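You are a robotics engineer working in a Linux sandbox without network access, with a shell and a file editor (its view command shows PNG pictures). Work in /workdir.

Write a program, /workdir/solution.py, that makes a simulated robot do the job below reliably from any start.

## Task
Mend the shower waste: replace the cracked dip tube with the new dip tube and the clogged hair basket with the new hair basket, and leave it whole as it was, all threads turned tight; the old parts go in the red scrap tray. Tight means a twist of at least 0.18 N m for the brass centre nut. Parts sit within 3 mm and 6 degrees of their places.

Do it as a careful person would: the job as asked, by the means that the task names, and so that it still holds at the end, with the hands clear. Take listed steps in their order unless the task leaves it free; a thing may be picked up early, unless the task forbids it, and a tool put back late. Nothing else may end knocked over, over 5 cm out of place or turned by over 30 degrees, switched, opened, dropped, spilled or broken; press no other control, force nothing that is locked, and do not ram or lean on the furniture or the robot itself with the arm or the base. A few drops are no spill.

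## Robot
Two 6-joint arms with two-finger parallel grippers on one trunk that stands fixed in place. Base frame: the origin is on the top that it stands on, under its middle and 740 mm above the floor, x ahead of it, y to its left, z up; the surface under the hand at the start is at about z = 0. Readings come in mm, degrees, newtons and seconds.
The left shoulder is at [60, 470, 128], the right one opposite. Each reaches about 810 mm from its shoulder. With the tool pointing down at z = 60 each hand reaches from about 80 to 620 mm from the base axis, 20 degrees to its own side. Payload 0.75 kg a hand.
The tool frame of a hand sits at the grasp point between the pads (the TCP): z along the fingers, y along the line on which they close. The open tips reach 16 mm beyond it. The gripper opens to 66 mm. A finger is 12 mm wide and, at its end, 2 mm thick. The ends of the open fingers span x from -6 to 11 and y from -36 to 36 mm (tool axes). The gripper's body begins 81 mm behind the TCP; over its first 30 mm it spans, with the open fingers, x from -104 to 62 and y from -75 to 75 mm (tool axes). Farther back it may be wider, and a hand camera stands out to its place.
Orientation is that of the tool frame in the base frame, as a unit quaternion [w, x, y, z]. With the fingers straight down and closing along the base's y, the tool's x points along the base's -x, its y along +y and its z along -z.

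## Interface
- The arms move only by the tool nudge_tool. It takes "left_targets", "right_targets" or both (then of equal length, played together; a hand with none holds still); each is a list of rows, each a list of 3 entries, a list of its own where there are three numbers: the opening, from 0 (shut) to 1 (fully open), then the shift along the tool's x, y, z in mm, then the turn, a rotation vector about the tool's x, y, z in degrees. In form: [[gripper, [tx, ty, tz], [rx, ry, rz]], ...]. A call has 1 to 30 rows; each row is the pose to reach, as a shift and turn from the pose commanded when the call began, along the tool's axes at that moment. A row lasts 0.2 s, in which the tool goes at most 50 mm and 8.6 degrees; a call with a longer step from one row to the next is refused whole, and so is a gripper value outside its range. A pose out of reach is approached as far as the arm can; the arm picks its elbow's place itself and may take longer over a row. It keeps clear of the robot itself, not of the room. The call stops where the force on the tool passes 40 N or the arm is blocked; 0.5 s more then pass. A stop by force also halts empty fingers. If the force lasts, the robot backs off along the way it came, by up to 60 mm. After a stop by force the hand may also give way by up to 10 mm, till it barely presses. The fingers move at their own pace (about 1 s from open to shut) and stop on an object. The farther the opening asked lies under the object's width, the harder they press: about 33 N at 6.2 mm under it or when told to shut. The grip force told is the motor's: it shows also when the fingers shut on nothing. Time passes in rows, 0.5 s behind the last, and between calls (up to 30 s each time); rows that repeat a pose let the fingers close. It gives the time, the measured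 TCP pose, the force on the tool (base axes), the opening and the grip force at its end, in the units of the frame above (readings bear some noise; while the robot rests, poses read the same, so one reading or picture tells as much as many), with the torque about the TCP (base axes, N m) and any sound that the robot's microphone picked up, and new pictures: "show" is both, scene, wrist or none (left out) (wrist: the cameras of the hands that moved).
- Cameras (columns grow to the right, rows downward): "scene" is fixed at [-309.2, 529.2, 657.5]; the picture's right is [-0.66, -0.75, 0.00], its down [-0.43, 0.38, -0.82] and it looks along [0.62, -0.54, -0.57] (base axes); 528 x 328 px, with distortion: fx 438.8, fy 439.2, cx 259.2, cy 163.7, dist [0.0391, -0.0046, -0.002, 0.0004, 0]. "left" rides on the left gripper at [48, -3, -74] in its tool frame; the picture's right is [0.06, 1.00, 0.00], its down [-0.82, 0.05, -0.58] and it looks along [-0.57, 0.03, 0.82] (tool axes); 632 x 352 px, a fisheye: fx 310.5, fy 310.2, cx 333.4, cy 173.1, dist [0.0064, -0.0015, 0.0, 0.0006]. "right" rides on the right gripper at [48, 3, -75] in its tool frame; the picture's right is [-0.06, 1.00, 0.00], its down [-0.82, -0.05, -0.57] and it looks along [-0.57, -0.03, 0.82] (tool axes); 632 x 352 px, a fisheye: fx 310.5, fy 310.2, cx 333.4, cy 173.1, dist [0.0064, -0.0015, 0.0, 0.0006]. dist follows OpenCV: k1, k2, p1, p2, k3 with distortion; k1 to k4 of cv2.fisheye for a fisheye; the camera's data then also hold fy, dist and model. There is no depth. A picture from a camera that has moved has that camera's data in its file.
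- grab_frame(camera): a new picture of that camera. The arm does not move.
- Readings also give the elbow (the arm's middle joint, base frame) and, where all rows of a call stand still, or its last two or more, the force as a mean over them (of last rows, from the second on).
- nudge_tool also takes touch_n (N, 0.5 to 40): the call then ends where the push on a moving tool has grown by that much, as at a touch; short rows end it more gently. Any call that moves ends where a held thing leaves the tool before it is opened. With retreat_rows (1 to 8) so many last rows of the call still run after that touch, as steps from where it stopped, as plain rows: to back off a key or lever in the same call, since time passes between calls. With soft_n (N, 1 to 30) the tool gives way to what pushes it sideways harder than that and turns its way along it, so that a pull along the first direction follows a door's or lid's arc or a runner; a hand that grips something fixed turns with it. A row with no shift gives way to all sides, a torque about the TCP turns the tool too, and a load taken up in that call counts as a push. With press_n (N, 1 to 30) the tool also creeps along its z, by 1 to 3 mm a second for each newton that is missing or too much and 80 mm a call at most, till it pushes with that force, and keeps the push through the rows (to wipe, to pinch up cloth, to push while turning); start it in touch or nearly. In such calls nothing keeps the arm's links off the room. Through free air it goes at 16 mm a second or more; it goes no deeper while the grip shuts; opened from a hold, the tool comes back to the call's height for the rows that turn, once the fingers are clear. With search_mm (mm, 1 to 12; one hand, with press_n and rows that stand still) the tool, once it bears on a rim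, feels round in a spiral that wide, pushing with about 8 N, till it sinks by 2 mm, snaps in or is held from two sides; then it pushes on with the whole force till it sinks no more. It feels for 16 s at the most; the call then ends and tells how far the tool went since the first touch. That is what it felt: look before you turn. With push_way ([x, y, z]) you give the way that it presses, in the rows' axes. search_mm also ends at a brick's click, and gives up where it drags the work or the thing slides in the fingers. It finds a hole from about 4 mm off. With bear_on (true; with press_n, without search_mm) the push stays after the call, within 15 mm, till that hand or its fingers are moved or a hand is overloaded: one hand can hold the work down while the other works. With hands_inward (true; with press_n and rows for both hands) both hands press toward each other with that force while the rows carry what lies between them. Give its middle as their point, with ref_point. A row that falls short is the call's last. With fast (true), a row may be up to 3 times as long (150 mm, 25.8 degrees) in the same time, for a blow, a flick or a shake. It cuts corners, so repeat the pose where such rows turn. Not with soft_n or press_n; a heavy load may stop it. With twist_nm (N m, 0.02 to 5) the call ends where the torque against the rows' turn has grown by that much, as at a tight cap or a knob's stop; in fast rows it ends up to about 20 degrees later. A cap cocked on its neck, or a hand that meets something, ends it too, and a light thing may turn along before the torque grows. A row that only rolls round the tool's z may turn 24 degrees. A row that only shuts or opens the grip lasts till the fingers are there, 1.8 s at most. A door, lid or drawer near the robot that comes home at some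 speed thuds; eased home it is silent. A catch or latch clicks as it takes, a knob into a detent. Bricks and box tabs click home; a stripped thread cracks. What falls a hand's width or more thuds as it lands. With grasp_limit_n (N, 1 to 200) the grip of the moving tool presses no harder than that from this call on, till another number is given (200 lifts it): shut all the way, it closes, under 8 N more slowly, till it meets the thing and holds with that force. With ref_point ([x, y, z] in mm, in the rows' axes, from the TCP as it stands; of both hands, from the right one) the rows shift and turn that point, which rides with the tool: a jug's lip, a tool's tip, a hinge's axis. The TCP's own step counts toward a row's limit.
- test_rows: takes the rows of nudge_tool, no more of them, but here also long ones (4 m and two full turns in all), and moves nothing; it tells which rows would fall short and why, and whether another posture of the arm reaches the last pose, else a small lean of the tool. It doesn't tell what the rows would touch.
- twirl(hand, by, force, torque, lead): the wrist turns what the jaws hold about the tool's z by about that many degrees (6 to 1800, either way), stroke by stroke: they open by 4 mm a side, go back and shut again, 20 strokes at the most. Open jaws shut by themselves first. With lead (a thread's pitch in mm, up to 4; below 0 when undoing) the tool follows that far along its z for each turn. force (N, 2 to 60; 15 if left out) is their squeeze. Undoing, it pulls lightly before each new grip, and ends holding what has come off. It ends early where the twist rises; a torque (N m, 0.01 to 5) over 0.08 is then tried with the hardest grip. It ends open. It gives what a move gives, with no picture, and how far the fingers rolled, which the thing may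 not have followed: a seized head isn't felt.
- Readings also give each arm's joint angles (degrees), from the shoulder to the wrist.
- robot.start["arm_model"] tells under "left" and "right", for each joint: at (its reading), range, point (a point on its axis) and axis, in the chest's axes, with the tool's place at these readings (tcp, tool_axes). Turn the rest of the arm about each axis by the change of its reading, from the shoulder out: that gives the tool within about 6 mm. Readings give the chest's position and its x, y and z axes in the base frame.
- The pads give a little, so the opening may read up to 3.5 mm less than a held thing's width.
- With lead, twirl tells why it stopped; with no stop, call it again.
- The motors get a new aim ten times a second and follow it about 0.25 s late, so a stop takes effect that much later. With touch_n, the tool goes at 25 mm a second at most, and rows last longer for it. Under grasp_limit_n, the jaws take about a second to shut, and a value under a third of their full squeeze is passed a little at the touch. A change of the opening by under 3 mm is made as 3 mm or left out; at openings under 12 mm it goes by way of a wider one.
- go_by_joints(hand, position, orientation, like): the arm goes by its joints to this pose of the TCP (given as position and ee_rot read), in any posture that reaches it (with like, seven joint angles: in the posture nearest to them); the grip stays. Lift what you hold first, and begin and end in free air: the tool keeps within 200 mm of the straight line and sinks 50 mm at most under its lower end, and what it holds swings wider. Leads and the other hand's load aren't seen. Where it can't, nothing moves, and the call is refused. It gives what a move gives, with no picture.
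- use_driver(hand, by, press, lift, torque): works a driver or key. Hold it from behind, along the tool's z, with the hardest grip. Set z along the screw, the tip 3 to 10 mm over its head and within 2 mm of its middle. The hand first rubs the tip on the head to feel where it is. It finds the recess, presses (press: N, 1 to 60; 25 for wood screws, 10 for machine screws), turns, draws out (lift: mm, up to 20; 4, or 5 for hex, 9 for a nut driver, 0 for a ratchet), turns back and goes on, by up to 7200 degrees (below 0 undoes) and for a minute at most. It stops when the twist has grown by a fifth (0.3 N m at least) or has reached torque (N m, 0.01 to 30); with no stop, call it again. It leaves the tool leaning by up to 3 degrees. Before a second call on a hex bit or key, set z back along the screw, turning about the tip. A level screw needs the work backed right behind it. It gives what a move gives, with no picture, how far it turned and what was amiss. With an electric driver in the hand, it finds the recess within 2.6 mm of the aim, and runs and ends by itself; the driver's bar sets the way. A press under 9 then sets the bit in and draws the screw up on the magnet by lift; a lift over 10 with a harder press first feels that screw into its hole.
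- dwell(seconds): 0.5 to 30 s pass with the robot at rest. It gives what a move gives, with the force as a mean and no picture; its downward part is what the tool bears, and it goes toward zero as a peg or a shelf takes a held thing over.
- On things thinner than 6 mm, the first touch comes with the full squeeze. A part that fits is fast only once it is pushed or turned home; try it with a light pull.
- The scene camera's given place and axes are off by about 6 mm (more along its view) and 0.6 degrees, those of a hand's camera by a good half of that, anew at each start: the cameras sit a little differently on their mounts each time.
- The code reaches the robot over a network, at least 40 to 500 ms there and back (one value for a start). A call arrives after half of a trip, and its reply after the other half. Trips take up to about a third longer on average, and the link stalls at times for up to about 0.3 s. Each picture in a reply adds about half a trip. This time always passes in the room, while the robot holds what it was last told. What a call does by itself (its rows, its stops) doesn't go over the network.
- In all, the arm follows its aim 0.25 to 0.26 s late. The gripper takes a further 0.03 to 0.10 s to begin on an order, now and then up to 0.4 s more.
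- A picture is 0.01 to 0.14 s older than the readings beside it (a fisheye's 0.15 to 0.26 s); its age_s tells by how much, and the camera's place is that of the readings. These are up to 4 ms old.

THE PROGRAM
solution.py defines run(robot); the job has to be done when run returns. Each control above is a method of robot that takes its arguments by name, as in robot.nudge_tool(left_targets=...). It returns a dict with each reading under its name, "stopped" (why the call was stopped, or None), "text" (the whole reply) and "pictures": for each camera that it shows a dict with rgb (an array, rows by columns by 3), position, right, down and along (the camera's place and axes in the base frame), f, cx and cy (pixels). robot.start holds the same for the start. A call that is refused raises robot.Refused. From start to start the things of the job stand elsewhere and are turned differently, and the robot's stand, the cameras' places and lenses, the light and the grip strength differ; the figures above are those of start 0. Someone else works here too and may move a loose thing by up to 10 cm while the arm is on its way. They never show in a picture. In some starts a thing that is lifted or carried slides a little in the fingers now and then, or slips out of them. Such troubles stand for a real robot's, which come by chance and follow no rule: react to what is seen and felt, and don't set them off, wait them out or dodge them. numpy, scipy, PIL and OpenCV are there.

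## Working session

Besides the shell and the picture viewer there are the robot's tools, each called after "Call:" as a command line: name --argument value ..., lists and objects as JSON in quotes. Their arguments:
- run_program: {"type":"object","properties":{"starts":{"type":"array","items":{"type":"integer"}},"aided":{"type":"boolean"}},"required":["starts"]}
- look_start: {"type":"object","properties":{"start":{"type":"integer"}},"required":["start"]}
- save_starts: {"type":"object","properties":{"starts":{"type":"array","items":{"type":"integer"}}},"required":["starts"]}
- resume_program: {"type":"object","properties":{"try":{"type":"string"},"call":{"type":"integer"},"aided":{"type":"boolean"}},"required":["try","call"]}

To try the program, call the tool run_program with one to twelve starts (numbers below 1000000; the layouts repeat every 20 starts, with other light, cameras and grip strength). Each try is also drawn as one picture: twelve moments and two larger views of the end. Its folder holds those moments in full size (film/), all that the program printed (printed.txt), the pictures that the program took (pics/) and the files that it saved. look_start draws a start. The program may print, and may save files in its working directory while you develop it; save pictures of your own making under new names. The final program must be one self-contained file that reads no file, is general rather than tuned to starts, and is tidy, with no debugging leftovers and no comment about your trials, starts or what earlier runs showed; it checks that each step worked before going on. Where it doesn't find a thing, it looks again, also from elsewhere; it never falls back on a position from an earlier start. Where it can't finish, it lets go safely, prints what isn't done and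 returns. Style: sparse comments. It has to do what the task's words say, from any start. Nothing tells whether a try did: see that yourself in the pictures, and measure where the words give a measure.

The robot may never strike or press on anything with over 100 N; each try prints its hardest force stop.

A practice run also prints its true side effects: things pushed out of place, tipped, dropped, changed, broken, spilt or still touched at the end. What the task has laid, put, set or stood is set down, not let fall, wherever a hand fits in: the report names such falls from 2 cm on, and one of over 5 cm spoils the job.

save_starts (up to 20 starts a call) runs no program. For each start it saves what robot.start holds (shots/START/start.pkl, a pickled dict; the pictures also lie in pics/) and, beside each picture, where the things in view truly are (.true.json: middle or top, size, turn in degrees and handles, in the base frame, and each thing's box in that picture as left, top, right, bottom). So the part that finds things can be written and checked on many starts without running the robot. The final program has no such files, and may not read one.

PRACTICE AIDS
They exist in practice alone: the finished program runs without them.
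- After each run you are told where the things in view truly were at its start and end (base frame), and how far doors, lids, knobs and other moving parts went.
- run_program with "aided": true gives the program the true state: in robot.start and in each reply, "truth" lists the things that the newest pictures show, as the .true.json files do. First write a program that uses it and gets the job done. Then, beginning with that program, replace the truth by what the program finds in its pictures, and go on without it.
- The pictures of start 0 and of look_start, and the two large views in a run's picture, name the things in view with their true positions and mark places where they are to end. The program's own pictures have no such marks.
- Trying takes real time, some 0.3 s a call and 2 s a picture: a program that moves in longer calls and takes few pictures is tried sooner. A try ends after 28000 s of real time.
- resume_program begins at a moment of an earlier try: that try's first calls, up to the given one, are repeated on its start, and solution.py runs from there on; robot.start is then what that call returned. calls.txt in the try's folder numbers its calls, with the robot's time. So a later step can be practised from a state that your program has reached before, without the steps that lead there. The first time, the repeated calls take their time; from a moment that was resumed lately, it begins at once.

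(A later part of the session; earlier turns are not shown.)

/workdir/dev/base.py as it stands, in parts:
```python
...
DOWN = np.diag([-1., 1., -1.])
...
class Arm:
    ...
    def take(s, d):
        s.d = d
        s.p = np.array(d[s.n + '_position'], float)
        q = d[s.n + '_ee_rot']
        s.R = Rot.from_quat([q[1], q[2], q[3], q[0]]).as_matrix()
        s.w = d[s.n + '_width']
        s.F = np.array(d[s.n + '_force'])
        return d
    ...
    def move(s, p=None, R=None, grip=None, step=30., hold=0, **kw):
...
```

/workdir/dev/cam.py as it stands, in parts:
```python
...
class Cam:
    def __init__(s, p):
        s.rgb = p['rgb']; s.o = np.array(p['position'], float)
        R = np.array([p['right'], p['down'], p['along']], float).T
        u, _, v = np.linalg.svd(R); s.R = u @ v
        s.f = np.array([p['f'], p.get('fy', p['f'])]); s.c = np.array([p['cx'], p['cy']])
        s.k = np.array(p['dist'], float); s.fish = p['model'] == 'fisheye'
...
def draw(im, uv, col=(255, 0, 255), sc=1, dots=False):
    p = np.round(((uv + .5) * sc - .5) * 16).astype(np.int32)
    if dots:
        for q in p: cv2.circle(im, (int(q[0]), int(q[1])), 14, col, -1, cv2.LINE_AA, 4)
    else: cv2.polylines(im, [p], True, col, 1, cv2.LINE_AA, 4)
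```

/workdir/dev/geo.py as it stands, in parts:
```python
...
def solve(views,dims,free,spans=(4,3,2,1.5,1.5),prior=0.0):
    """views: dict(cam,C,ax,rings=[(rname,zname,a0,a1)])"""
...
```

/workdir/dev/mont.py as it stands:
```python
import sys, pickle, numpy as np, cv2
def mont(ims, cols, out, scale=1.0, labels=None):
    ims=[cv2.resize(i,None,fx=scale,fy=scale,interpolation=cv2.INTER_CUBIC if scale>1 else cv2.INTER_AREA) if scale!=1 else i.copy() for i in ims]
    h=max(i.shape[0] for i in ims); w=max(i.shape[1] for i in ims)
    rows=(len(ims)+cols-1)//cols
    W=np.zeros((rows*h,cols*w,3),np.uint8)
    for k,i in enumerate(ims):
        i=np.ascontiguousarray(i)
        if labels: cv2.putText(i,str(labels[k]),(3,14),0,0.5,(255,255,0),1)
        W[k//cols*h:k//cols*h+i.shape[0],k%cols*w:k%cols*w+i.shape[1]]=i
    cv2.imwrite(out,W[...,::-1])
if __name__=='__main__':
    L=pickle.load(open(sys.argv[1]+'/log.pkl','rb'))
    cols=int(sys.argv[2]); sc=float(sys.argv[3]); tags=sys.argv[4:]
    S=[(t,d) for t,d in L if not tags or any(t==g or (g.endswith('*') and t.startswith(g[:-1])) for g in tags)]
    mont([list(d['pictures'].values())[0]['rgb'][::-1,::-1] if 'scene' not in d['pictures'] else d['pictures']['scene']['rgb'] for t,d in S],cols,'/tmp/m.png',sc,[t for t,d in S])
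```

View /tmp/m.png

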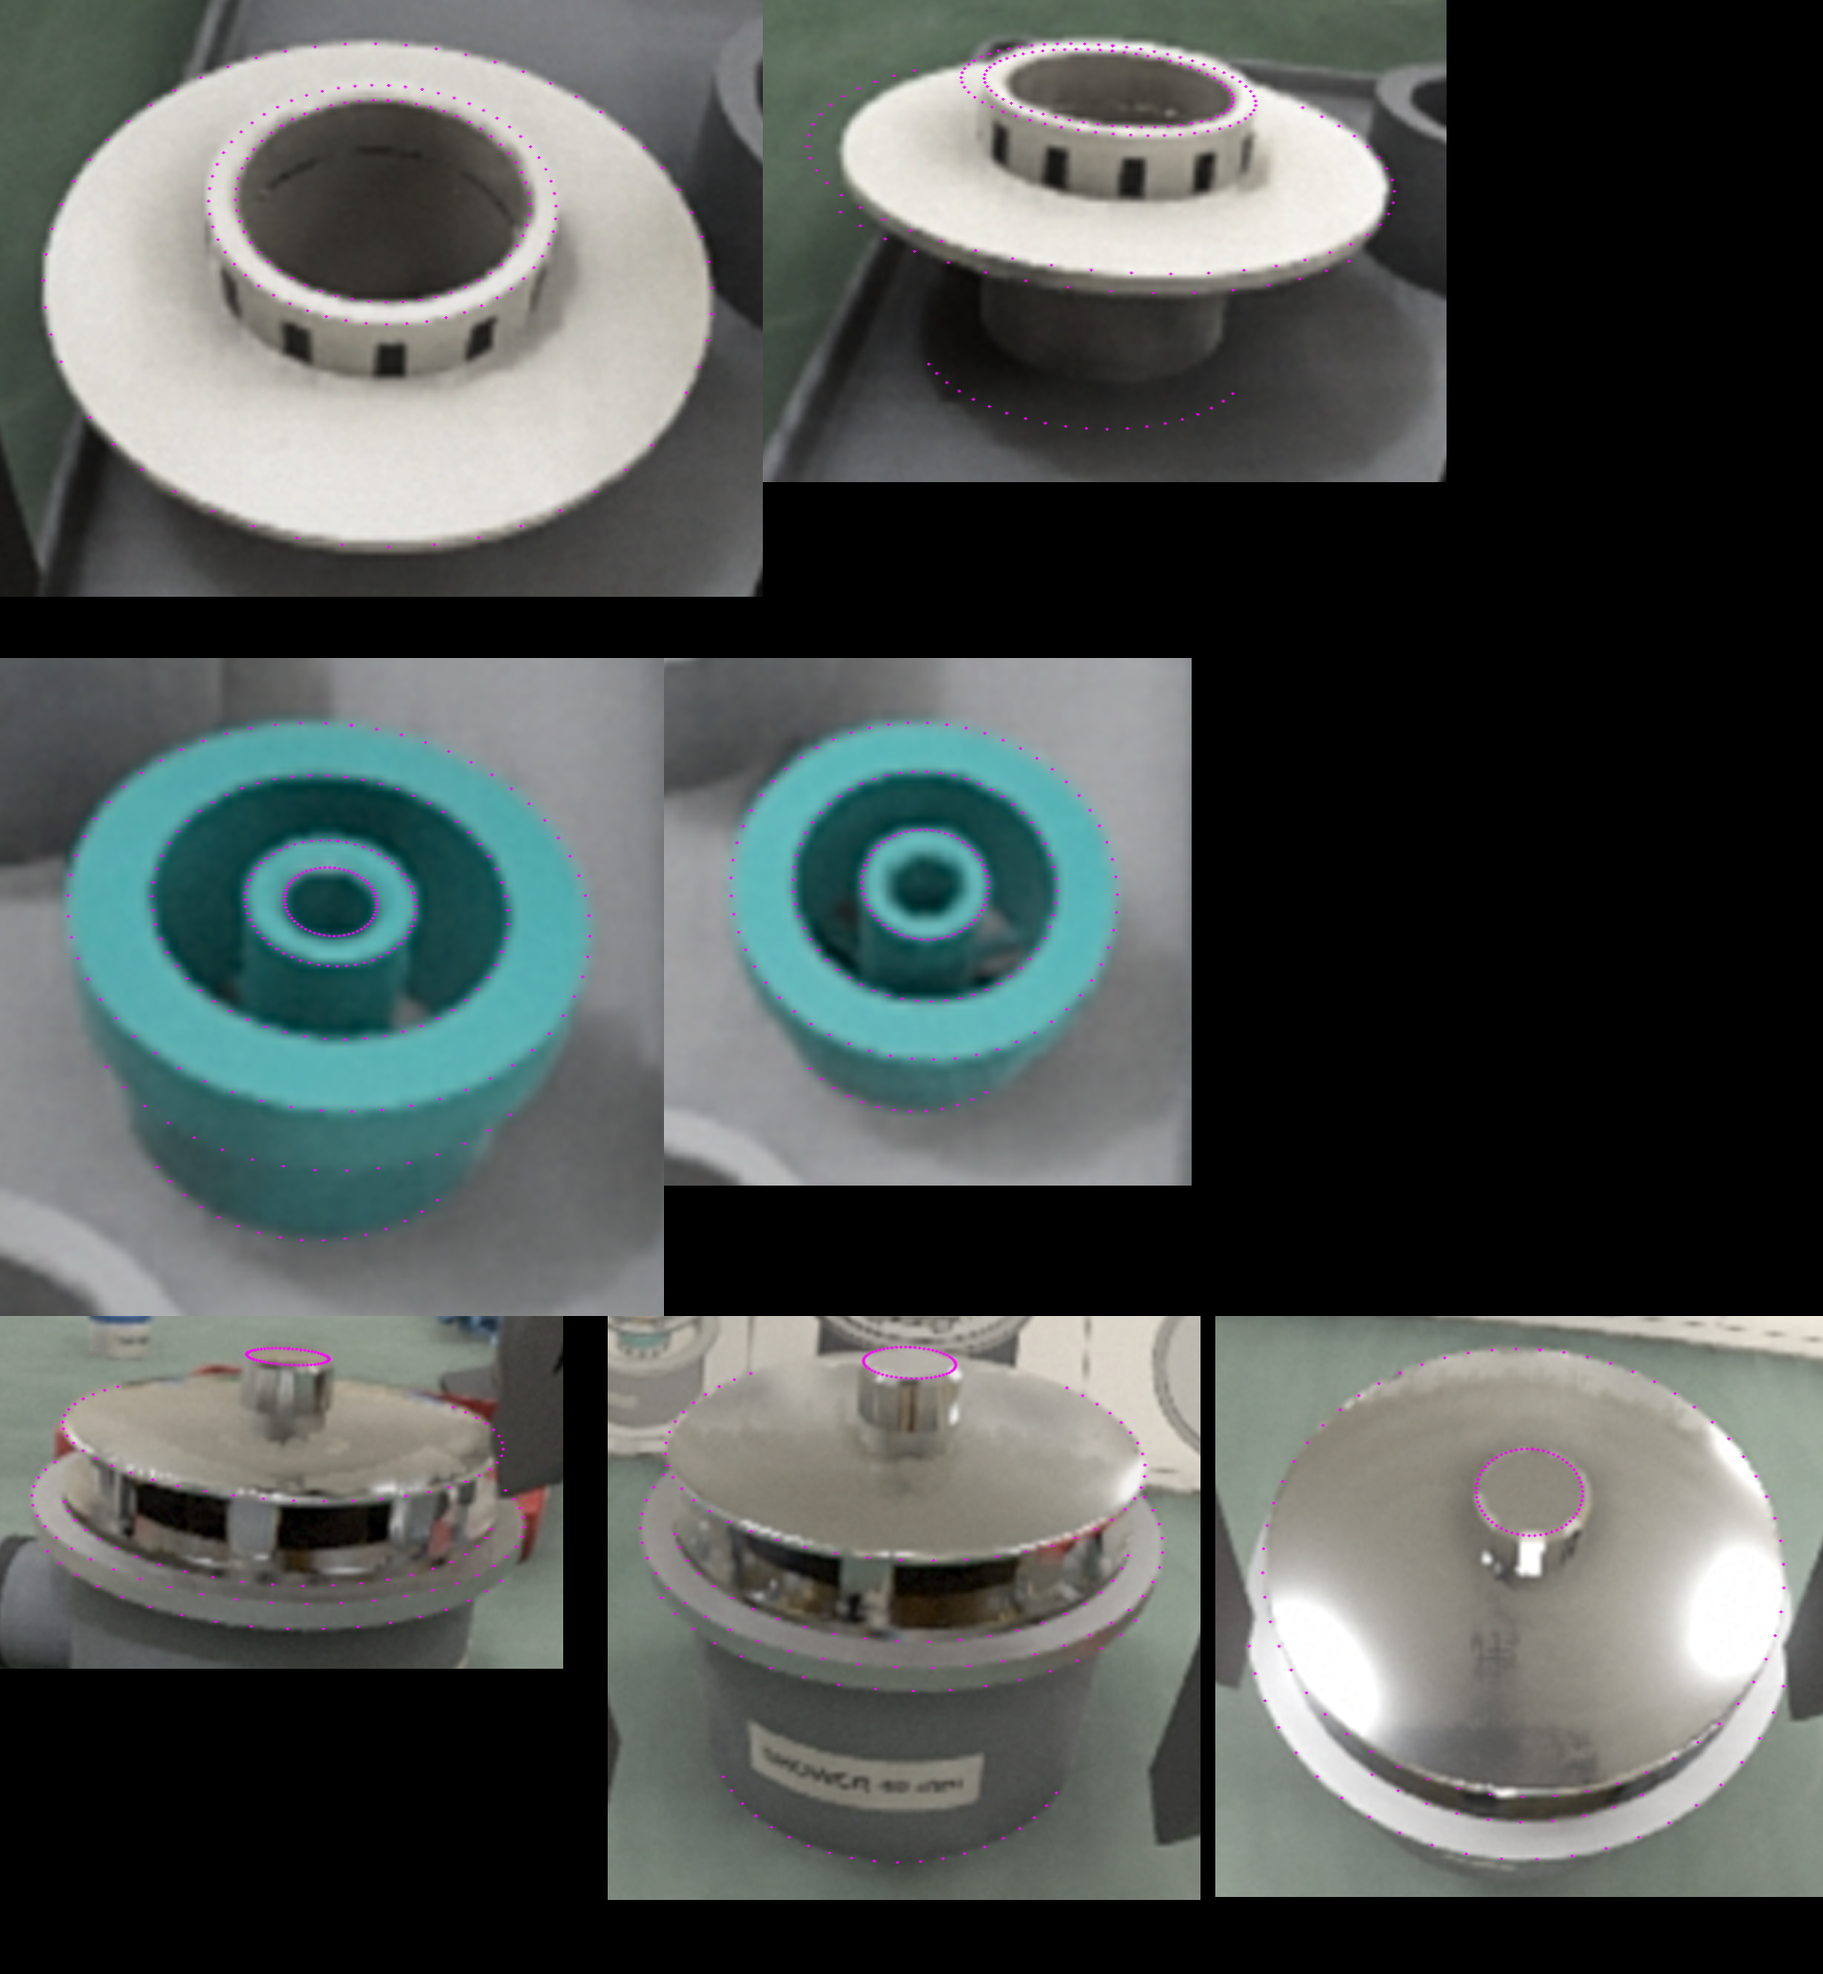

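```bash
cd /workdir; mkdir -p src; cat > src/a_head.py <<'EOF'
"""Mends a shower waste: takes it apart, swaps the dip tube and the hair basket, and builds it up again.

All parts are round, so they are found by fitting their circular edges to the hand cameras' pictures.
Each arm works in the frame of its own readings, in which it also measures which way is up.
"""
import cv2
import numpy as np
from scipy.spatial.transform import Rotation

UP = np.array([0.0, 0.0, 1.0])


def unit(v):
    v = np.asarray(v, float)
    return v / np.linalg.norm(v)


def norm(v):
    return float(np.linalg.norm(v))


def angle(a, b):
    return float(np.degrees(np.arccos(np.clip(unit(a) @ unit(b), -1, 1))))


def turn(vector):
    return Rotation.from_rotvec(vector, degrees=True).as_matrix()


def turn_of(matrix):
    return Rotation.from_matrix(matrix).as_rotvec(degrees=True)


def swing(a, b):
    """The least rotation that takes direction a to b."""
    c = np.cross(a, b)
    return turn(unit(c) * angle(a, b)) if norm(c) > 1e-9 else np.eye(3)


def frame(z, y):
    z = unit(z)
    y = unit(y - z * (y @ z))
    return np.column_stack([np.cross(y, z), y, z])


def heading(degrees):
    return np.array([np.cos(np.radians(degrees)), np.sin(np.radians(degrees)), 0.0])


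def bearing(v):
    return float(np.degrees(np.arctan2(v[1], v[0])))


def down(yaw, up=UP):
    """Fingers down, the hand camera looking toward the given bearing."""
    return frame(-up, heading(yaw + 90))


EOF
cat > src/b_vision.py <<'EOF'
class Shape:
    """A round part: edges (radius, height, +1 if lighter inside, -1 if outside, else 0) and solids (r0, r1, z0, z1)."""

    def __init__(self, edges, solids):
        self.edges, self.solids = edges, solids
        self.radius = max(s[1] for s in solids)
        self.height = max(s[3] for s in solids)

    def carrying(self, other, z, seen=True):
        edges = [(r, h + z, s) for r, h, s in other.edges] if seen else []
        return Shape(self.edges + edges, self.solids + [(a, b, c + z, d + z) for a, b, c, d in other.solids])


BODY = Shape([(66, 74.5, 0), (66, 68.6, 0), (54.4, 0, 0)],
             [(50.2, 66, 68.6, 74.5), (50.2, 54.4, 0, 68.6), (0, 54.4, 0, 4), (0, 4, 4, 89)])
TUBE = Shape([(49.5, 37, 1), (24, 48, 1), (20.3, 48, -1)], [(20.3, 49.5, 34, 37), (20.3, 24, 0, 48)])
BASKET = Shape([(24.5, 30, 0), (16.7, 30, -1), (8, 30, 1), (4.3, 30, -1), (18.9, 0, 0)],
               [(16.7, 24.5, 21, 30), (16.7, 18.9, 0, 21), (4.3, 8, 0, 30)])
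OLD_BASKET = Shape([(24.5, 30, 0), (16.7, 30, -1), (24.5, 21, 0)], [(0, 24.5, 21, 30), (0, 18.9, 0, 21)])
NUT = Shape([(13.4, 14, 0), (13.4, 0, 0), (4.6, 14, -1)], [(0, 13.4, 0, 14)])
COVER = Shape([(58, 27.1, 0), (58, 7.7, 0), (10.8, 45.3, 0)],
              [(0, 57.8, 26.5, 27.1), (0, 58, 7.7, 9), (0, 48, 0, 7.7), (0, 10.8, 27, 45.3)])


class Pose:
    """Where a round part is: the middle of its foot, its axis, and how well it was seen."""

    def __init__(self, foot, axis=UP, score=0.0, seen=0.0):
        self.foot, self.axis, self.score, self.seen = np.array(foot, float), unit(axis), score, seen

    def at(self, height):
        return self.foot + self.axis * height

    def raised(self, height):
        return Pose(self.at(height), self.axis)

    def offset(self, point):
        """How far a point lies beside the axis, and how far along it."""
        along = float((point - self.foot) @ self.axis)
        return norm(point - self.at(along)), along


def hidden(points, eye, shape, pose, margin=-0.3):
    """Which points the shape's solids hide from the eye."""
    axes = swing(UP, pose.axis)
    p, e = (points - pose.foot) @ axes, (eye - pose.foot) @ axes
    d = e - p
    dz = np.where(abs(d[:, 2]) < 1e-6, 1e-6, d[:, 2])
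    nearest = -(p[:, :2] * d[:, :2]).sum(1) / np.maximum((d[:, :2] ** 2).sum(1), 1e-9)
    out = np.zeros(len(p), bool)
    for r0, r1, z0, z1 in shape.solids:
        t = np.clip(np.sort([(z0 - margin - p[:, 2]) / dz, (z1 + margin - p[:, 2]) / dz], axis=0), 0, 1)
        r = [np.linalg.norm(p[:, :2] + d[:, :2] * k[:, None], axis=1) for k in (t[0], t[1], np.clip(nearest, *t))]
        out |= (t[1] > t[0]) & (r[2] < r1 + margin) & (np.maximum(r[0], r[1]) > r0 - margin)
    return out


def sample(image, uv):
    flat = uv.reshape(-1, uv.shape[-2], 2).astype(np.float32)
    out = cv2.remap(image, flat[..., 0], flat[..., 1], cv2.INTER_LINEAR, borderMode=cv2.BORDER_REPLICATE)
    return out.reshape(uv.shape[:-1] + image.shape[2:])


class View:
    """A picture of a hand camera; mount is the camera's shift and turn against its given place, in its own axes."""

    def __init__(self, picture, mount):
        self.rgb = picture['rgb']
        given = Rotation.from_matrix(np.array([picture[k] for k in ('right', 'down', 'along')]).T).as_matrix()
        self.eye = np.array(picture['position'], float) + given @ mount[:3]
        self.axes = given @ turn(mount[3:])
        self.focal = np.array([picture['f'], picture['fy']])
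        self.middle = np.array([picture['cx'], picture['cy']])
        self.dist = picture['dist']
        self.free = np.ones(self.rgb.shape[:2], np.uint8)
        self.free[:3] = self.free[-3:] = self.free[:, :3] = self.free[:, -3:] = 0
        lab = cv2.cvtColor(self.rgb.astype(np.float32) / 255, cv2.COLOR_RGB2Lab)
        self.lab = np.dstack([cv2.GaussianBlur(lab[..., k], (0, 0), s) for k, s in enumerate((0.7, 1.0, 1.0))])
        self.maps = {}

    def pixels(self, q):
        r = np.maximum(np.hypot(q[..., 0], q[..., 1]), 1e-9)
        t = np.minimum(np.arctan2(r, q[..., 2]), 1.5)
        k, t2 = self.dist, t * t
        bent = t * (1 + t2 * (k[0] + t2 * (k[1] + t2 * (k[2] + t2 * k[3]))))
        return q[..., :2] * (bent / r)[..., None] * self.focal + self.middle

    def project(self, points):
        return self.pixels((points - self.eye) @ self.axes)

    def index(self, uv):
        h, w = self.free.shape
        return np.clip(uv[..., 1] + 0.5, 0, h - 1).astype(int), np.clip(uv[..., 0] + 0.5, 0, w - 1).astype(int)

    def block(self, outline):
        cv2.fillPoly(self.free, [np.round(self.project(outline)).astype(np.int32)], 0)

    def edge_maps(self, blur):
        """Edge strength for 16 directions: either way, and getting darker along the direction."""
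        if blur not in self.maps:
            gx, gy = (cv2.Sobel(self.lab, cv2.CV_32F, k, 1 - k, scale=0.25) for k in (1, 0))
            total = (gx * gx + gy * gy).sum(2) + 1e-3
            disc = cv2.getStructuringElement(cv2.MORPH_ELLIPSE, (2 * blur + 1, 2 * blur + 1))
            maps = np.zeros((32,) + self.free.shape, np.float32)
            for k in range(8):
                g = gx * float(np.cos(k * np.pi / 8)) + gy * float(np.sin(k * np.pi / 8))
                power = (g * g).sum(2)
                strength = power / (power + 16) * (power / total) ** 2
                for slot, part in ((k, strength), (16 + k, strength * (g[..., 0] < 0)), (24 + k, strength * (g[..., 0] > 0))):
                    maps[slot] = np.where(self.free, cv2.GaussianBlur(cv2.dilate(part, disc), (0, 0), 0.5 * blur), 0.25)
                maps[8 + k] = maps[k]
            self.maps[blur] = maps
        return self.maps[blur]

    def outline(self, shape, pose, others=(), pitch=3.0):
        """Unhidden points of the shape's edges in its own axes, with their normals in the picture and their signs."""
        axes, scale = swing(UP, pose.axis), self.focal[0] / norm(pose.at(shape.height / 2) - self.eye)
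        points, tangents, signs = [], [], []
        for r, z, sign in shape.edges:
            a = np.linspace(0, 2 * np.pi, int(np.clip(2 * np.pi * r * scale / pitch, 10, 450 / pitch)), endpoint=False)
            points.append(np.column_stack([r * np.cos(a), r * np.sin(a), np.full(len(a), z)]))
            tangents.append(np.column_stack([-np.sin(a), np.cos(a), 0 * a]))
            signs.append(np.full(len(a), sign))
        points, tangents, signs = np.vstack(points), np.vstack(tangents), np.concatenate(signs)
        world = pose.foot + points @ axes.T
        keep = ~hidden(world, self.eye, shape, pose)
        for other, where in others:
            keep &= ~hidden(world, self.eye, other, where, 1.5)
        t = self.project(world + 0.1 * tangents @ axes.T) - self.project(world)
        normals = np.column_stack([-t[:, 1], t[:, 0]]) / np.maximum(np.linalg.norm(t, axis=1), 1e-9)[:, None]
        return points[keep], normals[keep], signs[keep]

    def candidates(self, shape, pose, spread, depth, others=(), count=3):
        """The best matches of the outline on a grid of places round the pose."""
        points, normals, signs = self.outline(shape, pose, others, 7.0)
        if len(points) < 8:
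            return []
        ray = pose.at(shape.height) - self.eye
        blur = 2 if spread * self.focal[0] / norm(ray) > 20 else 1
        step = norm(ray) / self.focal[0] * (blur + 1)
        n, m = int(np.ceil(spread / step)), int(np.ceil(depth / (step * norm(ray) / shape.radius / 1.5)))
        grid = np.mgrid[-n:n + 1, -n:n + 1, -m:m + 1].reshape(3, -1).T * [step, step, depth / max(m, 1)]
        shifts = grid * [1, 1, 0] + grid[:, 2:] * ray / max(abs(ray[2]), 0.5 * norm(ray))
        sector = np.round(np.arctan2(normals[:, 1], normals[:, 0]) / (np.pi / 8)).astype(int)
        slot = np.where(signs == 0, sector % 16, 16 + (sector + 8 * (signs < 0)) % 16)
        q = ((pose.foot + points @ swing(UP, pose.axis).T - self.eye) @ self.axes).astype(np.float32)
        rows, cols = self.index(self.pixels(q + (shifts @ self.axes).astype(np.float32)[:, None]))
        scores = self.edge_maps(blur)[slot, rows, cols].mean(1)
        found = []
        for _ in range(count):
            k = scores.argmax()
            found.append(Pose(pose.foot + shifts[k], pose.axis, float(scores[k])))
            scores[(abs(grid - grid[k]) <= [1.5 * step, 1.5 * step, 1.01 * depth / max(m, 1)]).all(1)] = 0
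        return found

    def snap(self, uv, normals, signs, span):
        """How far along its normal the likeliest edge lies from each point, and its strength from 0 to 1."""
        s = np.arange(-span - 1.5, span + 1.6, 0.5)
        lab = sample(self.lab, uv[:, None] + normals[:, None] * s[:, None])
        g, s = lab[:, 4:] - lab[:, :-4], s[2:-2]
        size = np.linalg.norm(g, axis=2) * (g[..., 0] * signs[:, None] <= 0)
        left, mid, right = size[:, :-2], size[:, 1:-1], size[:, 2:]
        worth = mid / (mid + 8) * (mid >= left) * (mid >= right) * np.exp(-0.5 * (s[1:-1] / span) ** 2)
        i, k = np.arange(len(uv)), worth.argmax(1)
        a, b, c = left[i, k], mid[i, k], right[i, k]
        fine = 0.25 * (c - a) / np.maximum(2 * b - a - c, 1e-3)
        return s[1:-1][k] + np.clip(fine, -0.25, 0.25), b * b / (b * b + 9) * (worth[i, k] > 0)

    def refine(self, shape, pose, prior, lean, depth, others=(), spans=(5, 4, 3, 2.5, 2, 1.5, 1.5)):
        """Draws the outline onto the picture's edges; lean and depth tell how far the prior may be off."""
        foot, axis, half = pose.foot, pose.axis, shape.height
        for span in spans:
            points, normals, signs = self.outline(shape, Pose(foot, axis), others)
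            total, axes = len(points), swing(UP, axis)
            arms = (points - UP * half) @ axes.T
            world = foot + axis * half + arms
            keep = self.free[self.index(self.project(world))] > 0
            if keep.sum() < 15:
                return Pose(foot, axis)
            arms, world, normals, signs = arms[keep], world[keep], normals[keep], signs[keep]
            uv = self.project(world)
            gap, strength = self.snap(uv, normals, signs, span)
            pull = np.column_stack([((self.project(world + 0.1 * e) - uv) * normals).sum(1) * 10 for e in np.eye(3)])
            jacobian = np.column_stack([pull, np.cross(arms, pull) @ axes[:, :2] * np.pi / 180])
            stiff = np.array([1e-3, 1e-3, 4 / depth ** 2, 4 / lean ** 2, 4 / lean ** 2])
            back = np.r_[prior.at(half) - foot - axis * half, turn_of(swing(axis, prior.axis)) @ axes[:, :2]]
            x = np.zeros(5)
            for width in (span, span / 2, span / 3, span / 3):
                w = strength / (1 + ((gap - jacobian @ x) / width) ** 2) ** 2
                x = np.linalg.solve(jacobian.T @ (jacobian * w[:, None]) + np.diag(stiff), jacobian.T @ (w * gap) + stiff * back)
            top = foot + axis * half + x[:3]
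            axis = turn(axes[:, :2] @ x[3:]) @ axis
            foot = top - axis * half
        hits = strength * np.exp(-0.5 * ((gap - jacobian @ x) / 0.7) ** 2)
        return Pose(foot, axis, float(hits.sum() / (len(hits) + 8)), len(hits) / total)

    def fit(self, shape, prior, spread=12.0, depth=8.0, lean=3.0, others=(), tries=4):
        """The best pose of the shape within about spread of the prior; a wide area is searched tile by tile."""
        n = max(0, int(np.ceil((spread - 30) / 50)))
        found = []
        for tile in np.mgrid[-n:n + 1, -n:n + 1, 0:1].reshape(3, -1).T * 50.0:
            if norm(tile) < spread + 30:
                found += self.candidates(shape, Pose(prior.foot + tile, prior.axis), 26 if n else spread, depth, others)
        found = sorted(found, key=lambda p: -p.score)[:tries + n] + [prior]
        fits = [self.refine(shape, p, prior, lean, depth, others) for p in found]
        return max(fits, key=lambda p: p.score * min(1, p.seen / 0.4))

    def colour(self, pose, radius, height):
        """The median Lab colour on a circle of the part."""
        a = np.linspace(0, 2 * np.pi, 60)
        ring = np.column_stack([radius * np.cos(a), radius * np.sin(a), np.full(60, height)])
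        at = self.index(self.project(pose.foot + ring @ swing(UP, pose.axis).T))
        free = self.free[at] > 0
        return np.median(self.lab[at][free], axis=0) if free.sum() > 5 else np.zeros(3)


FINGER = np.array([[-8.74, 0, -25], [-1.86, 0, 16.6], [8.63, 0, 16.6], [16.0, 6.6, -12]])
FINGER_SHADOW = np.array([[-19, -1, -75], [-10, -1, -25], [-2.8, -1, 17.6], [9.6, -1, 17.6], [17, 6, -10], [23, 12, -30],
                          [27, 30, -38], [27, 70, -40], [-5, 70, -75]])


def finger_points(outline, width, side, steps):
    points = np.vstack([a + (b - a) * t[:, None] for a, b, t in zip(outline, outline[1:], steps)])
    return (points + [0, width / 2, 0]) * [1, side, 1]


def finger_mount(view, position, axes, width):
    """How the camera really sits on the hand, from the outline of the open fingers; with the share of it that matched."""
    steps = [np.linspace(0, 0.95, 16), np.linspace(0.2, 0.8, 8), np.linspace(0.1, 1, 16)]
    ends = [np.vstack([finger_points(FINGER, width, s, [t + d for t in steps]) for s in (1, -1)]) for d in (0, 0.01)]
    q, ahead = ((position + p @ axes.T - view.eye) @ view.axes for p in ends)

    def seen(x, points=q):
        return view.pixels((points - x[:3]) @ turn(x[3:]))

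    t = seen(np.zeros(6), ahead) - seen(np.zeros(6))
    normals = np.column_stack([t[:, 1], -t[:, 0]]) / np.linalg.norm(t, axis=1)[:, None] * np.repeat([1, -1], 40)[:, None]
    light = np.log(cv2.GaussianBlur(view.rgb.max(2).astype(np.float32), (0, 0), 0.7) + 10)
    grid = np.mgrid[-7:7.1:0.7, -7:7.1:0.7, -21:21.1:1.5].reshape(3, -1).T
    uv = view.pixels(q - grid[:, None])
    contrast = np.clip(sample(light, uv + 2.5 * normals) - sample(light, uv - 2.5 * normals), -0.6, 0.6)
    x = np.r_[grid[contrast.mean(1).argmax()], 0, 0, 0]
    stiff = np.array([0.01, 0.01, 0.01, 3, 3, 3])
    for span in (5, 3, 2, 1.5, 1.5):
        uv = seen(x)
        gap, strength = view.snap(uv, normals, np.full(len(uv), -1), span)
        jacobian = np.column_stack([((seen(x + 0.01 * e) - uv) * normals).sum(1) * 100 for e in np.eye(6)])
        w = strength / (1 + (2 * gap / span) ** 2)
        x += np.linalg.solve(jacobian.T @ (jacobian * w[:, None]) + np.diag(stiff), jacobian.T @ (w * gap) - stiff * x)
    return x, float(np.mean((abs(gap) < 0.8) & (strength > 0.3)))


def mask_fingers(view, position, axes, width):
    steps = [np.linspace(0, 1, 6)] * len(FINGER_SHADOW)
    for side in (1, -1):
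        view.block(position + finger_points(FINGER_SHADOW, width, side, steps) @ axes.T)


EOF
cat > dev/vis.py <<'EOF'
import sys,pickle,time,json,glob; sys.path.insert(0,'/workdir/dev')
exec(open('/workdir/src/a_head.py').read()+open('/workdir/src/b_vision.py').read())
from mont import mont
from cam import draw
np.set_printoptions(precision=2,suppress=True,linewidth=170)
def tool(d,h):
    q=d[h+'_ee_rot']; return np.array(d[h+'_position']),Rotation.from_quat([q[1],q[2],q[3],q[0]]).as_matrix()
def overlay(v,items,sc=2,g=.8,crop=True,mask=True,pad=15):
    im=(255*(v.rgb/255.)**g).astype(np.uint8)
    if mask: im[v.free==0]=im[v.free==0]*.7+np.array([0,0,60])
    im=cv2.resize(im,None,fx=sc,fy=sc,interpolation=cv2.INTER_CUBIC); U=[]
    for (sh,p),col in zip(items,[(255,0,255),(255,255,0),(0,255,255),(255,0,0)]):
        pts,_,_=v.outline(sh,p,pitch=6); uv=v.project(p.foot+pts@swing(UP,p.axis).T); draw(im,uv,col,sc,True); U.append(uv)
    if crop and U:
        U=np.vstack(U); lo=(np.clip(U.min(0)-pad,0,[600,320])*sc).astype(int); hi=(np.maximum(U.max(0)+pad,30)*sc).astype(int); im=im[lo[1]:hi[1],lo[0]:hi[0]]
    return im[::-1,::-1]
EOF
cat > /tmp/a.py <<'EOF'
exec(open('dev/vis.py').read())
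M={}
for s in range(20):
    d=pickle.load(open(f'shots/{s}/start.pkl','rb'))
    for h in ('left','right'):
        t=time.time(); x,ok=finger_mount(View(d['pictures'][h],np.zeros(6)),*tool(d,h),d[h+'_width']); M[s,h]=x
        if s<2 or ok<.9: print(s,h,x,ok,time.time()-t)
X=np.array(list(M.values())); print(X.mean(0),X.std(0),abs(X).max(0))
d=pickle.load(open(f'shots/0/start.pkl','rb'))
FULL=BODY.carrying(TUBE,18,False).carrying(OLD_BASKET,45).carrying(NUT,76)
SHUT=BODY.carrying(COVER,67)
ims=[]
def V(run,tag,h,w=66):
    pic=dict(pickle.load(open(f'runs/{run}_start0/log.pkl','rb')))[tag]['pictures'][h]
    p,R=tool(d,h); v0=View(d['pictures'][h],np.zeros(6)); v1=View(pic,np.zeros(6)); Q=v1.axes@v0.axes.T
    v=View(pic,M[0,h]); mask_fingers(v,v1.eye+Q@(p-v0.eye),Q@R,w); return v
for run,tag,h,w,sh,C in [('008','in0','right',66,FULL,[271,-39,0]),('008','in3','right',66,FULL,[271,-39,0]),('008','in4','right',66,FULL,[271,-39,0]),('008','cover1','right',66,COVER,[124,-88,0]),
   ('003','above','right',66,SHUT,[275,-31,0]),('003','above3','right',66,SHUT,[275,-31,0]),('003','grip','right',23,SHUT,[275,-31,0]),('003','side1','left',66,SHUT,[275,-31,0]),
   ('006','L1','left',18,SHUT,[275,-31,0]),('006','L3','left',0,SHUT,[275,-31,0]),('002','tube2','left',66,TUBE,[269,302,4]),('002','tray','left',66,BASKET,[263,166,4])]:
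    v=V(run,tag,h,w); t=time.time(); f=v.fit(sh,Pose(C),20,8); print(tag,f.foot,np.degrees(f.axis[:2]),round(f.score,2),round(f.seen,2),round(time.time()-t,2)); ims.append(overlay(v,[(sh,f)],1,crop=False))
mont(ims,3,'/tmp/m.png')
EOF
python3 /tmp/a.py
```

```text
0 left [ 0.49  3.25 -7.21  0.1  -0.19 -0.05] 1.0 0.19755005836486816
0 right [-0.58 -1.04  9.48 -0.56 -0.21  0.4 ] 1.0 0.04728889465332031
1 left [-1.49 -0.11 -6.35  0.68 -0.6  -0.38] 0.9875 0.047983646392822266
1 right [0.26 0.22 0.25 0.01 0.19 0.12] 0.9875 0.04674029350280762
[-0.01 -0.1   0.43  0.04  0.01 -0.01] [1.56 1.44 4.63 0.36 0.35 0.24] [ 5.08  3.36 13.37  0.78  0.75  0.68]
in0 [278.55 -53.67   2.02] [0.36 1.53] 0.7 0.95 0.17
in3 [272.54 -49.8    1.6 ] [1.32 1.2 ] 0.72 0.85 0.47
in4 [271.31 -49.01   3.89] [1.38 0.95] 0.79 0.86 0.21
cover1 [ 132.05 -100.71    0.79] [-0.33  0.78] 0.62 1.0 0.12
above [277.06 -42.85   1.35] [0.93 0.83] 0.47 0.63 0.22
above3 [277.83 -41.35   1.87] [0.8 0.9] 0.43 0.57 0.97
grip [278.32 -38.35   1.82] [0.99 0.77] 0.43 0.43 0.99
side1 [265.39 -29.93  -9.58] [-0.8  -1.54] 0.57 0.87 0.14
L1 [273.2  -30.51  -3.04] [-2.42 -0.62] 0.33 0.56 0.2
L3 [269.49 -28.57   1.05] [-0.03  0.31] 0.3 0.39 0.21
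tube2 [280.72 299.66   9.33] [-2.03 -1.71] 0.68 1.0 0.11
tray [269.42 171.99   3.94] [-0.28 -1.42] 0.87 1.0 0.1
```

View /tmp/m.png

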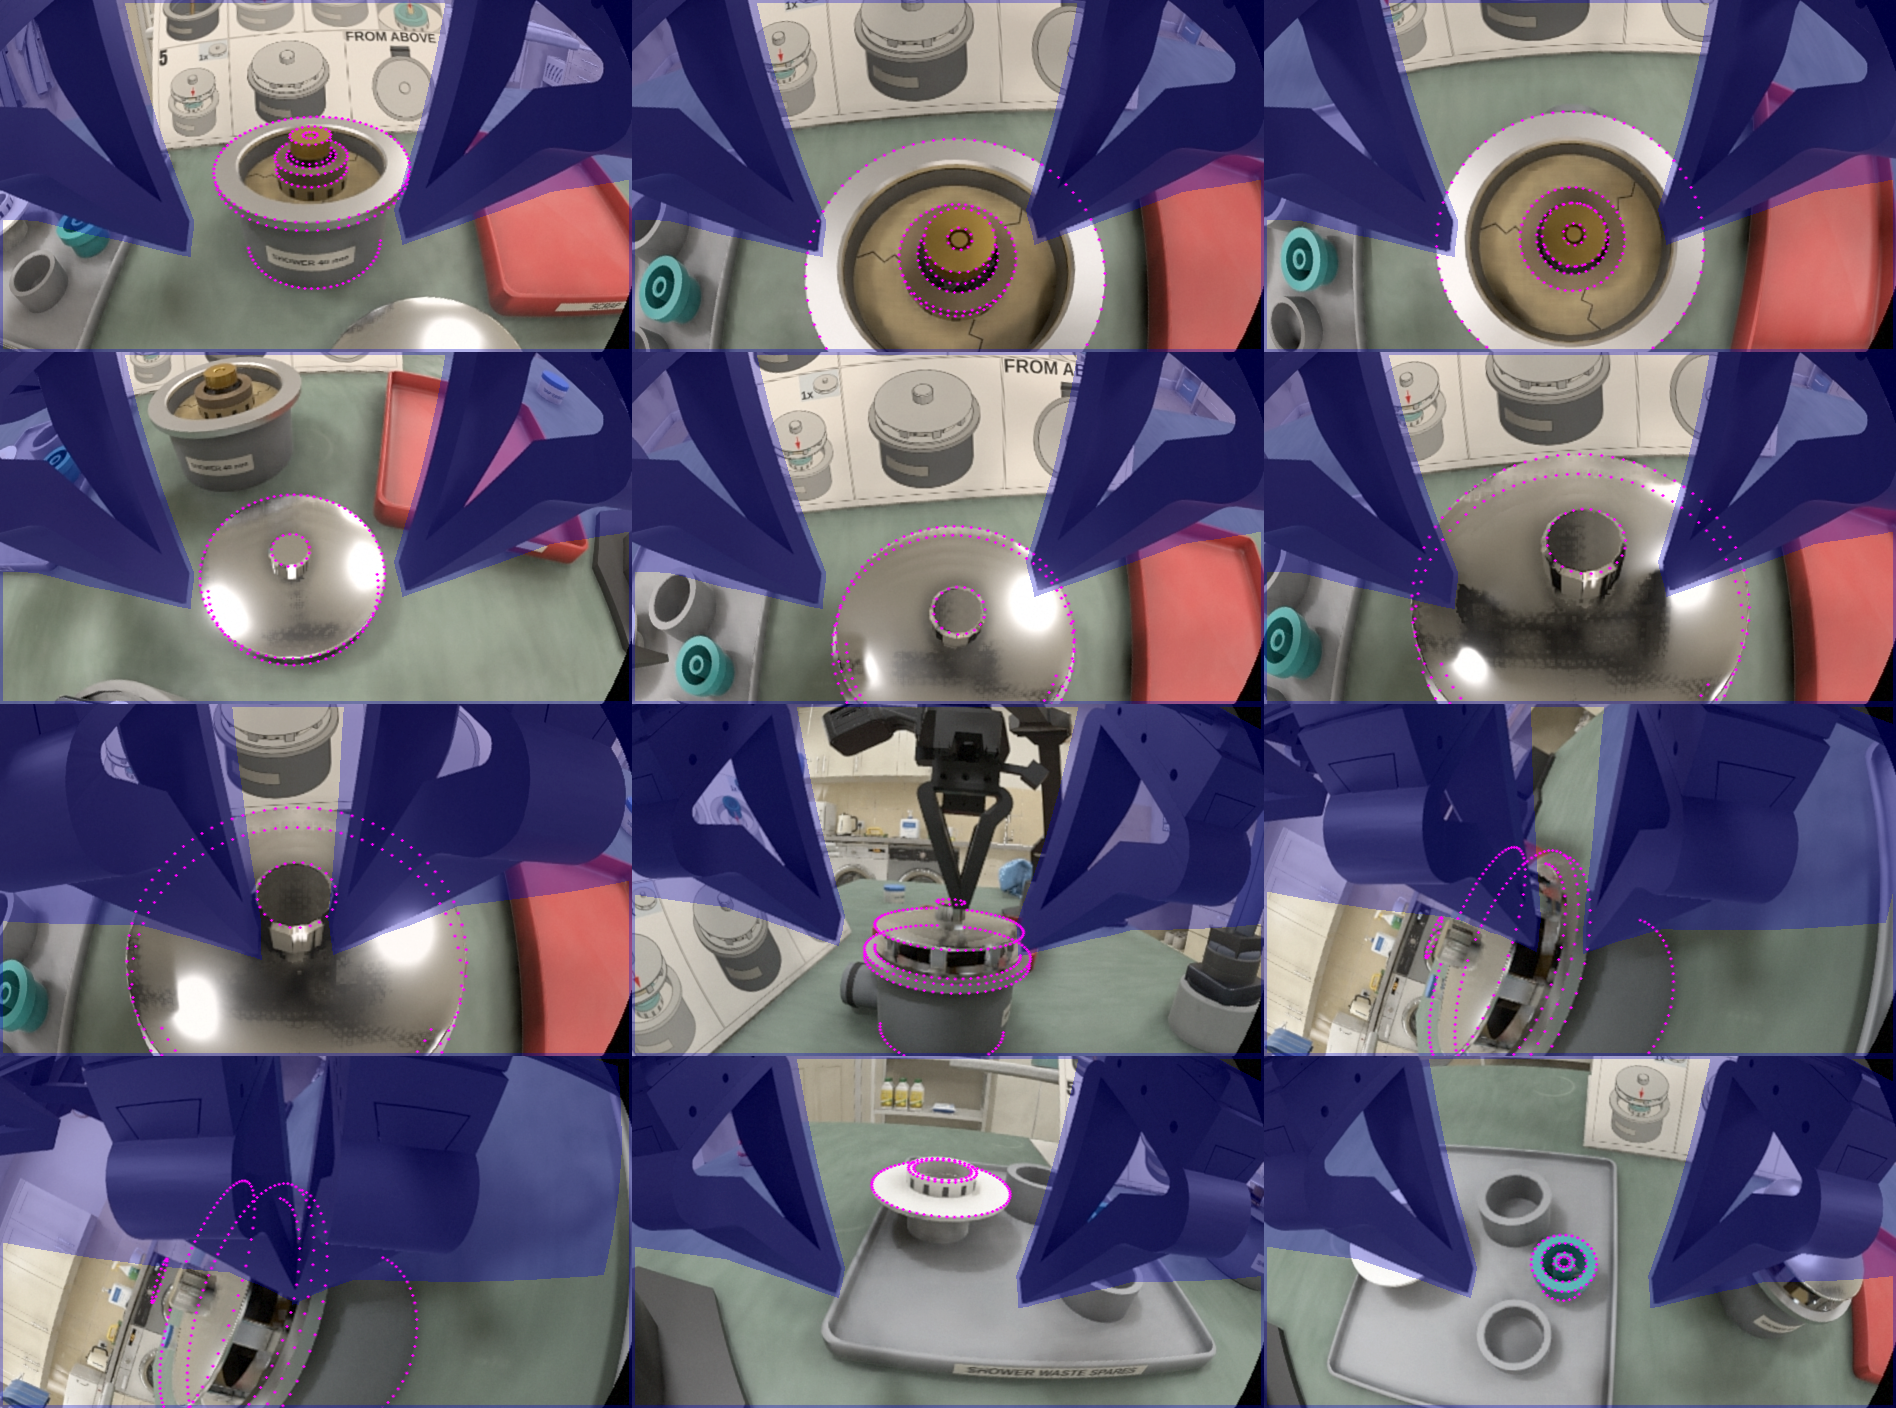

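```bash
cd /workdir; sed -i 's/\[(0, 57.8, 26.5, 27.1), (0, 58, 7.7, 9)/[(0, 58, 25.8, 27.1), (0, 30, 27, 30), (0, 58, 7.7, 9)/' src/b_vision.py
cat > dev/e8.py <<'EOF'
def run(robot):
    rec = []
    L, R = Arm(robot, 'left'), Arm(robot, 'right')
    L.move([250, 300, 250])
    def keep(d): return {k: v for k, v in d.items() if k not in ('pictures', 'truth')}
    for p0 in ([250, -45, 165], [290, 10, 130], [200, -150, 100]):
        if p0[2] < 150: R.move(R.p * [1, 1, 0] + [0, 0, 170]); R.move([p0[0], p0[1], 170])
        if p0[2] == 130: p0 = [220, 50, 140]
        d = R.take(robot.go_by_joints(hand='right', position=p0, orientation=[0, 0, 1, 0])); print(d['text'])
        cp, cR = np.array(p0, float), DOWN.copy()
        rec.append((cp.copy(), cR.copy(), keep(d), None))
        rad = np.array([p0[0] - 60, p0[1] + 470, 0.]); rad /= np.linalg.norm(rad); tan = np.cross([0, 0, 1], rad); up = np.array([0, 0, 1.])
        for v, rot in ((up * 2, 0), (rad * 1.5, 0), (tan * 1.5, 0), (tan * .4, 1), (rad * .4, 1), (up * .4, 1)):
            for sg in [1] * 6 + [-1] * 10 + [1] * 4:
                t = cR.T @ v * sg
                row = [1, [0, 0, 0], t.tolist()] if rot else [1, t.tolist(), [0, 0, 0]]
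                d = R.rows([row] * 3)
                if rot: cR = cR @ Rot.from_rotvec(t, degrees=True).as_matrix()
                else: cp = cp + v * sg
                pic = robot.grab_frame(camera='right')['pictures']['right'] if p0[0] == 250 and len(rec) % 4 == 0 else None
                rec.append((cp.copy(), cR.copy(), keep(d), pic))
    pickle.dump((robot.start, rec), open('rec.pkl', 'wb'))
EOF
cat dev/base.py dev/e8.py > solution.py
```

```text
(no output)
```

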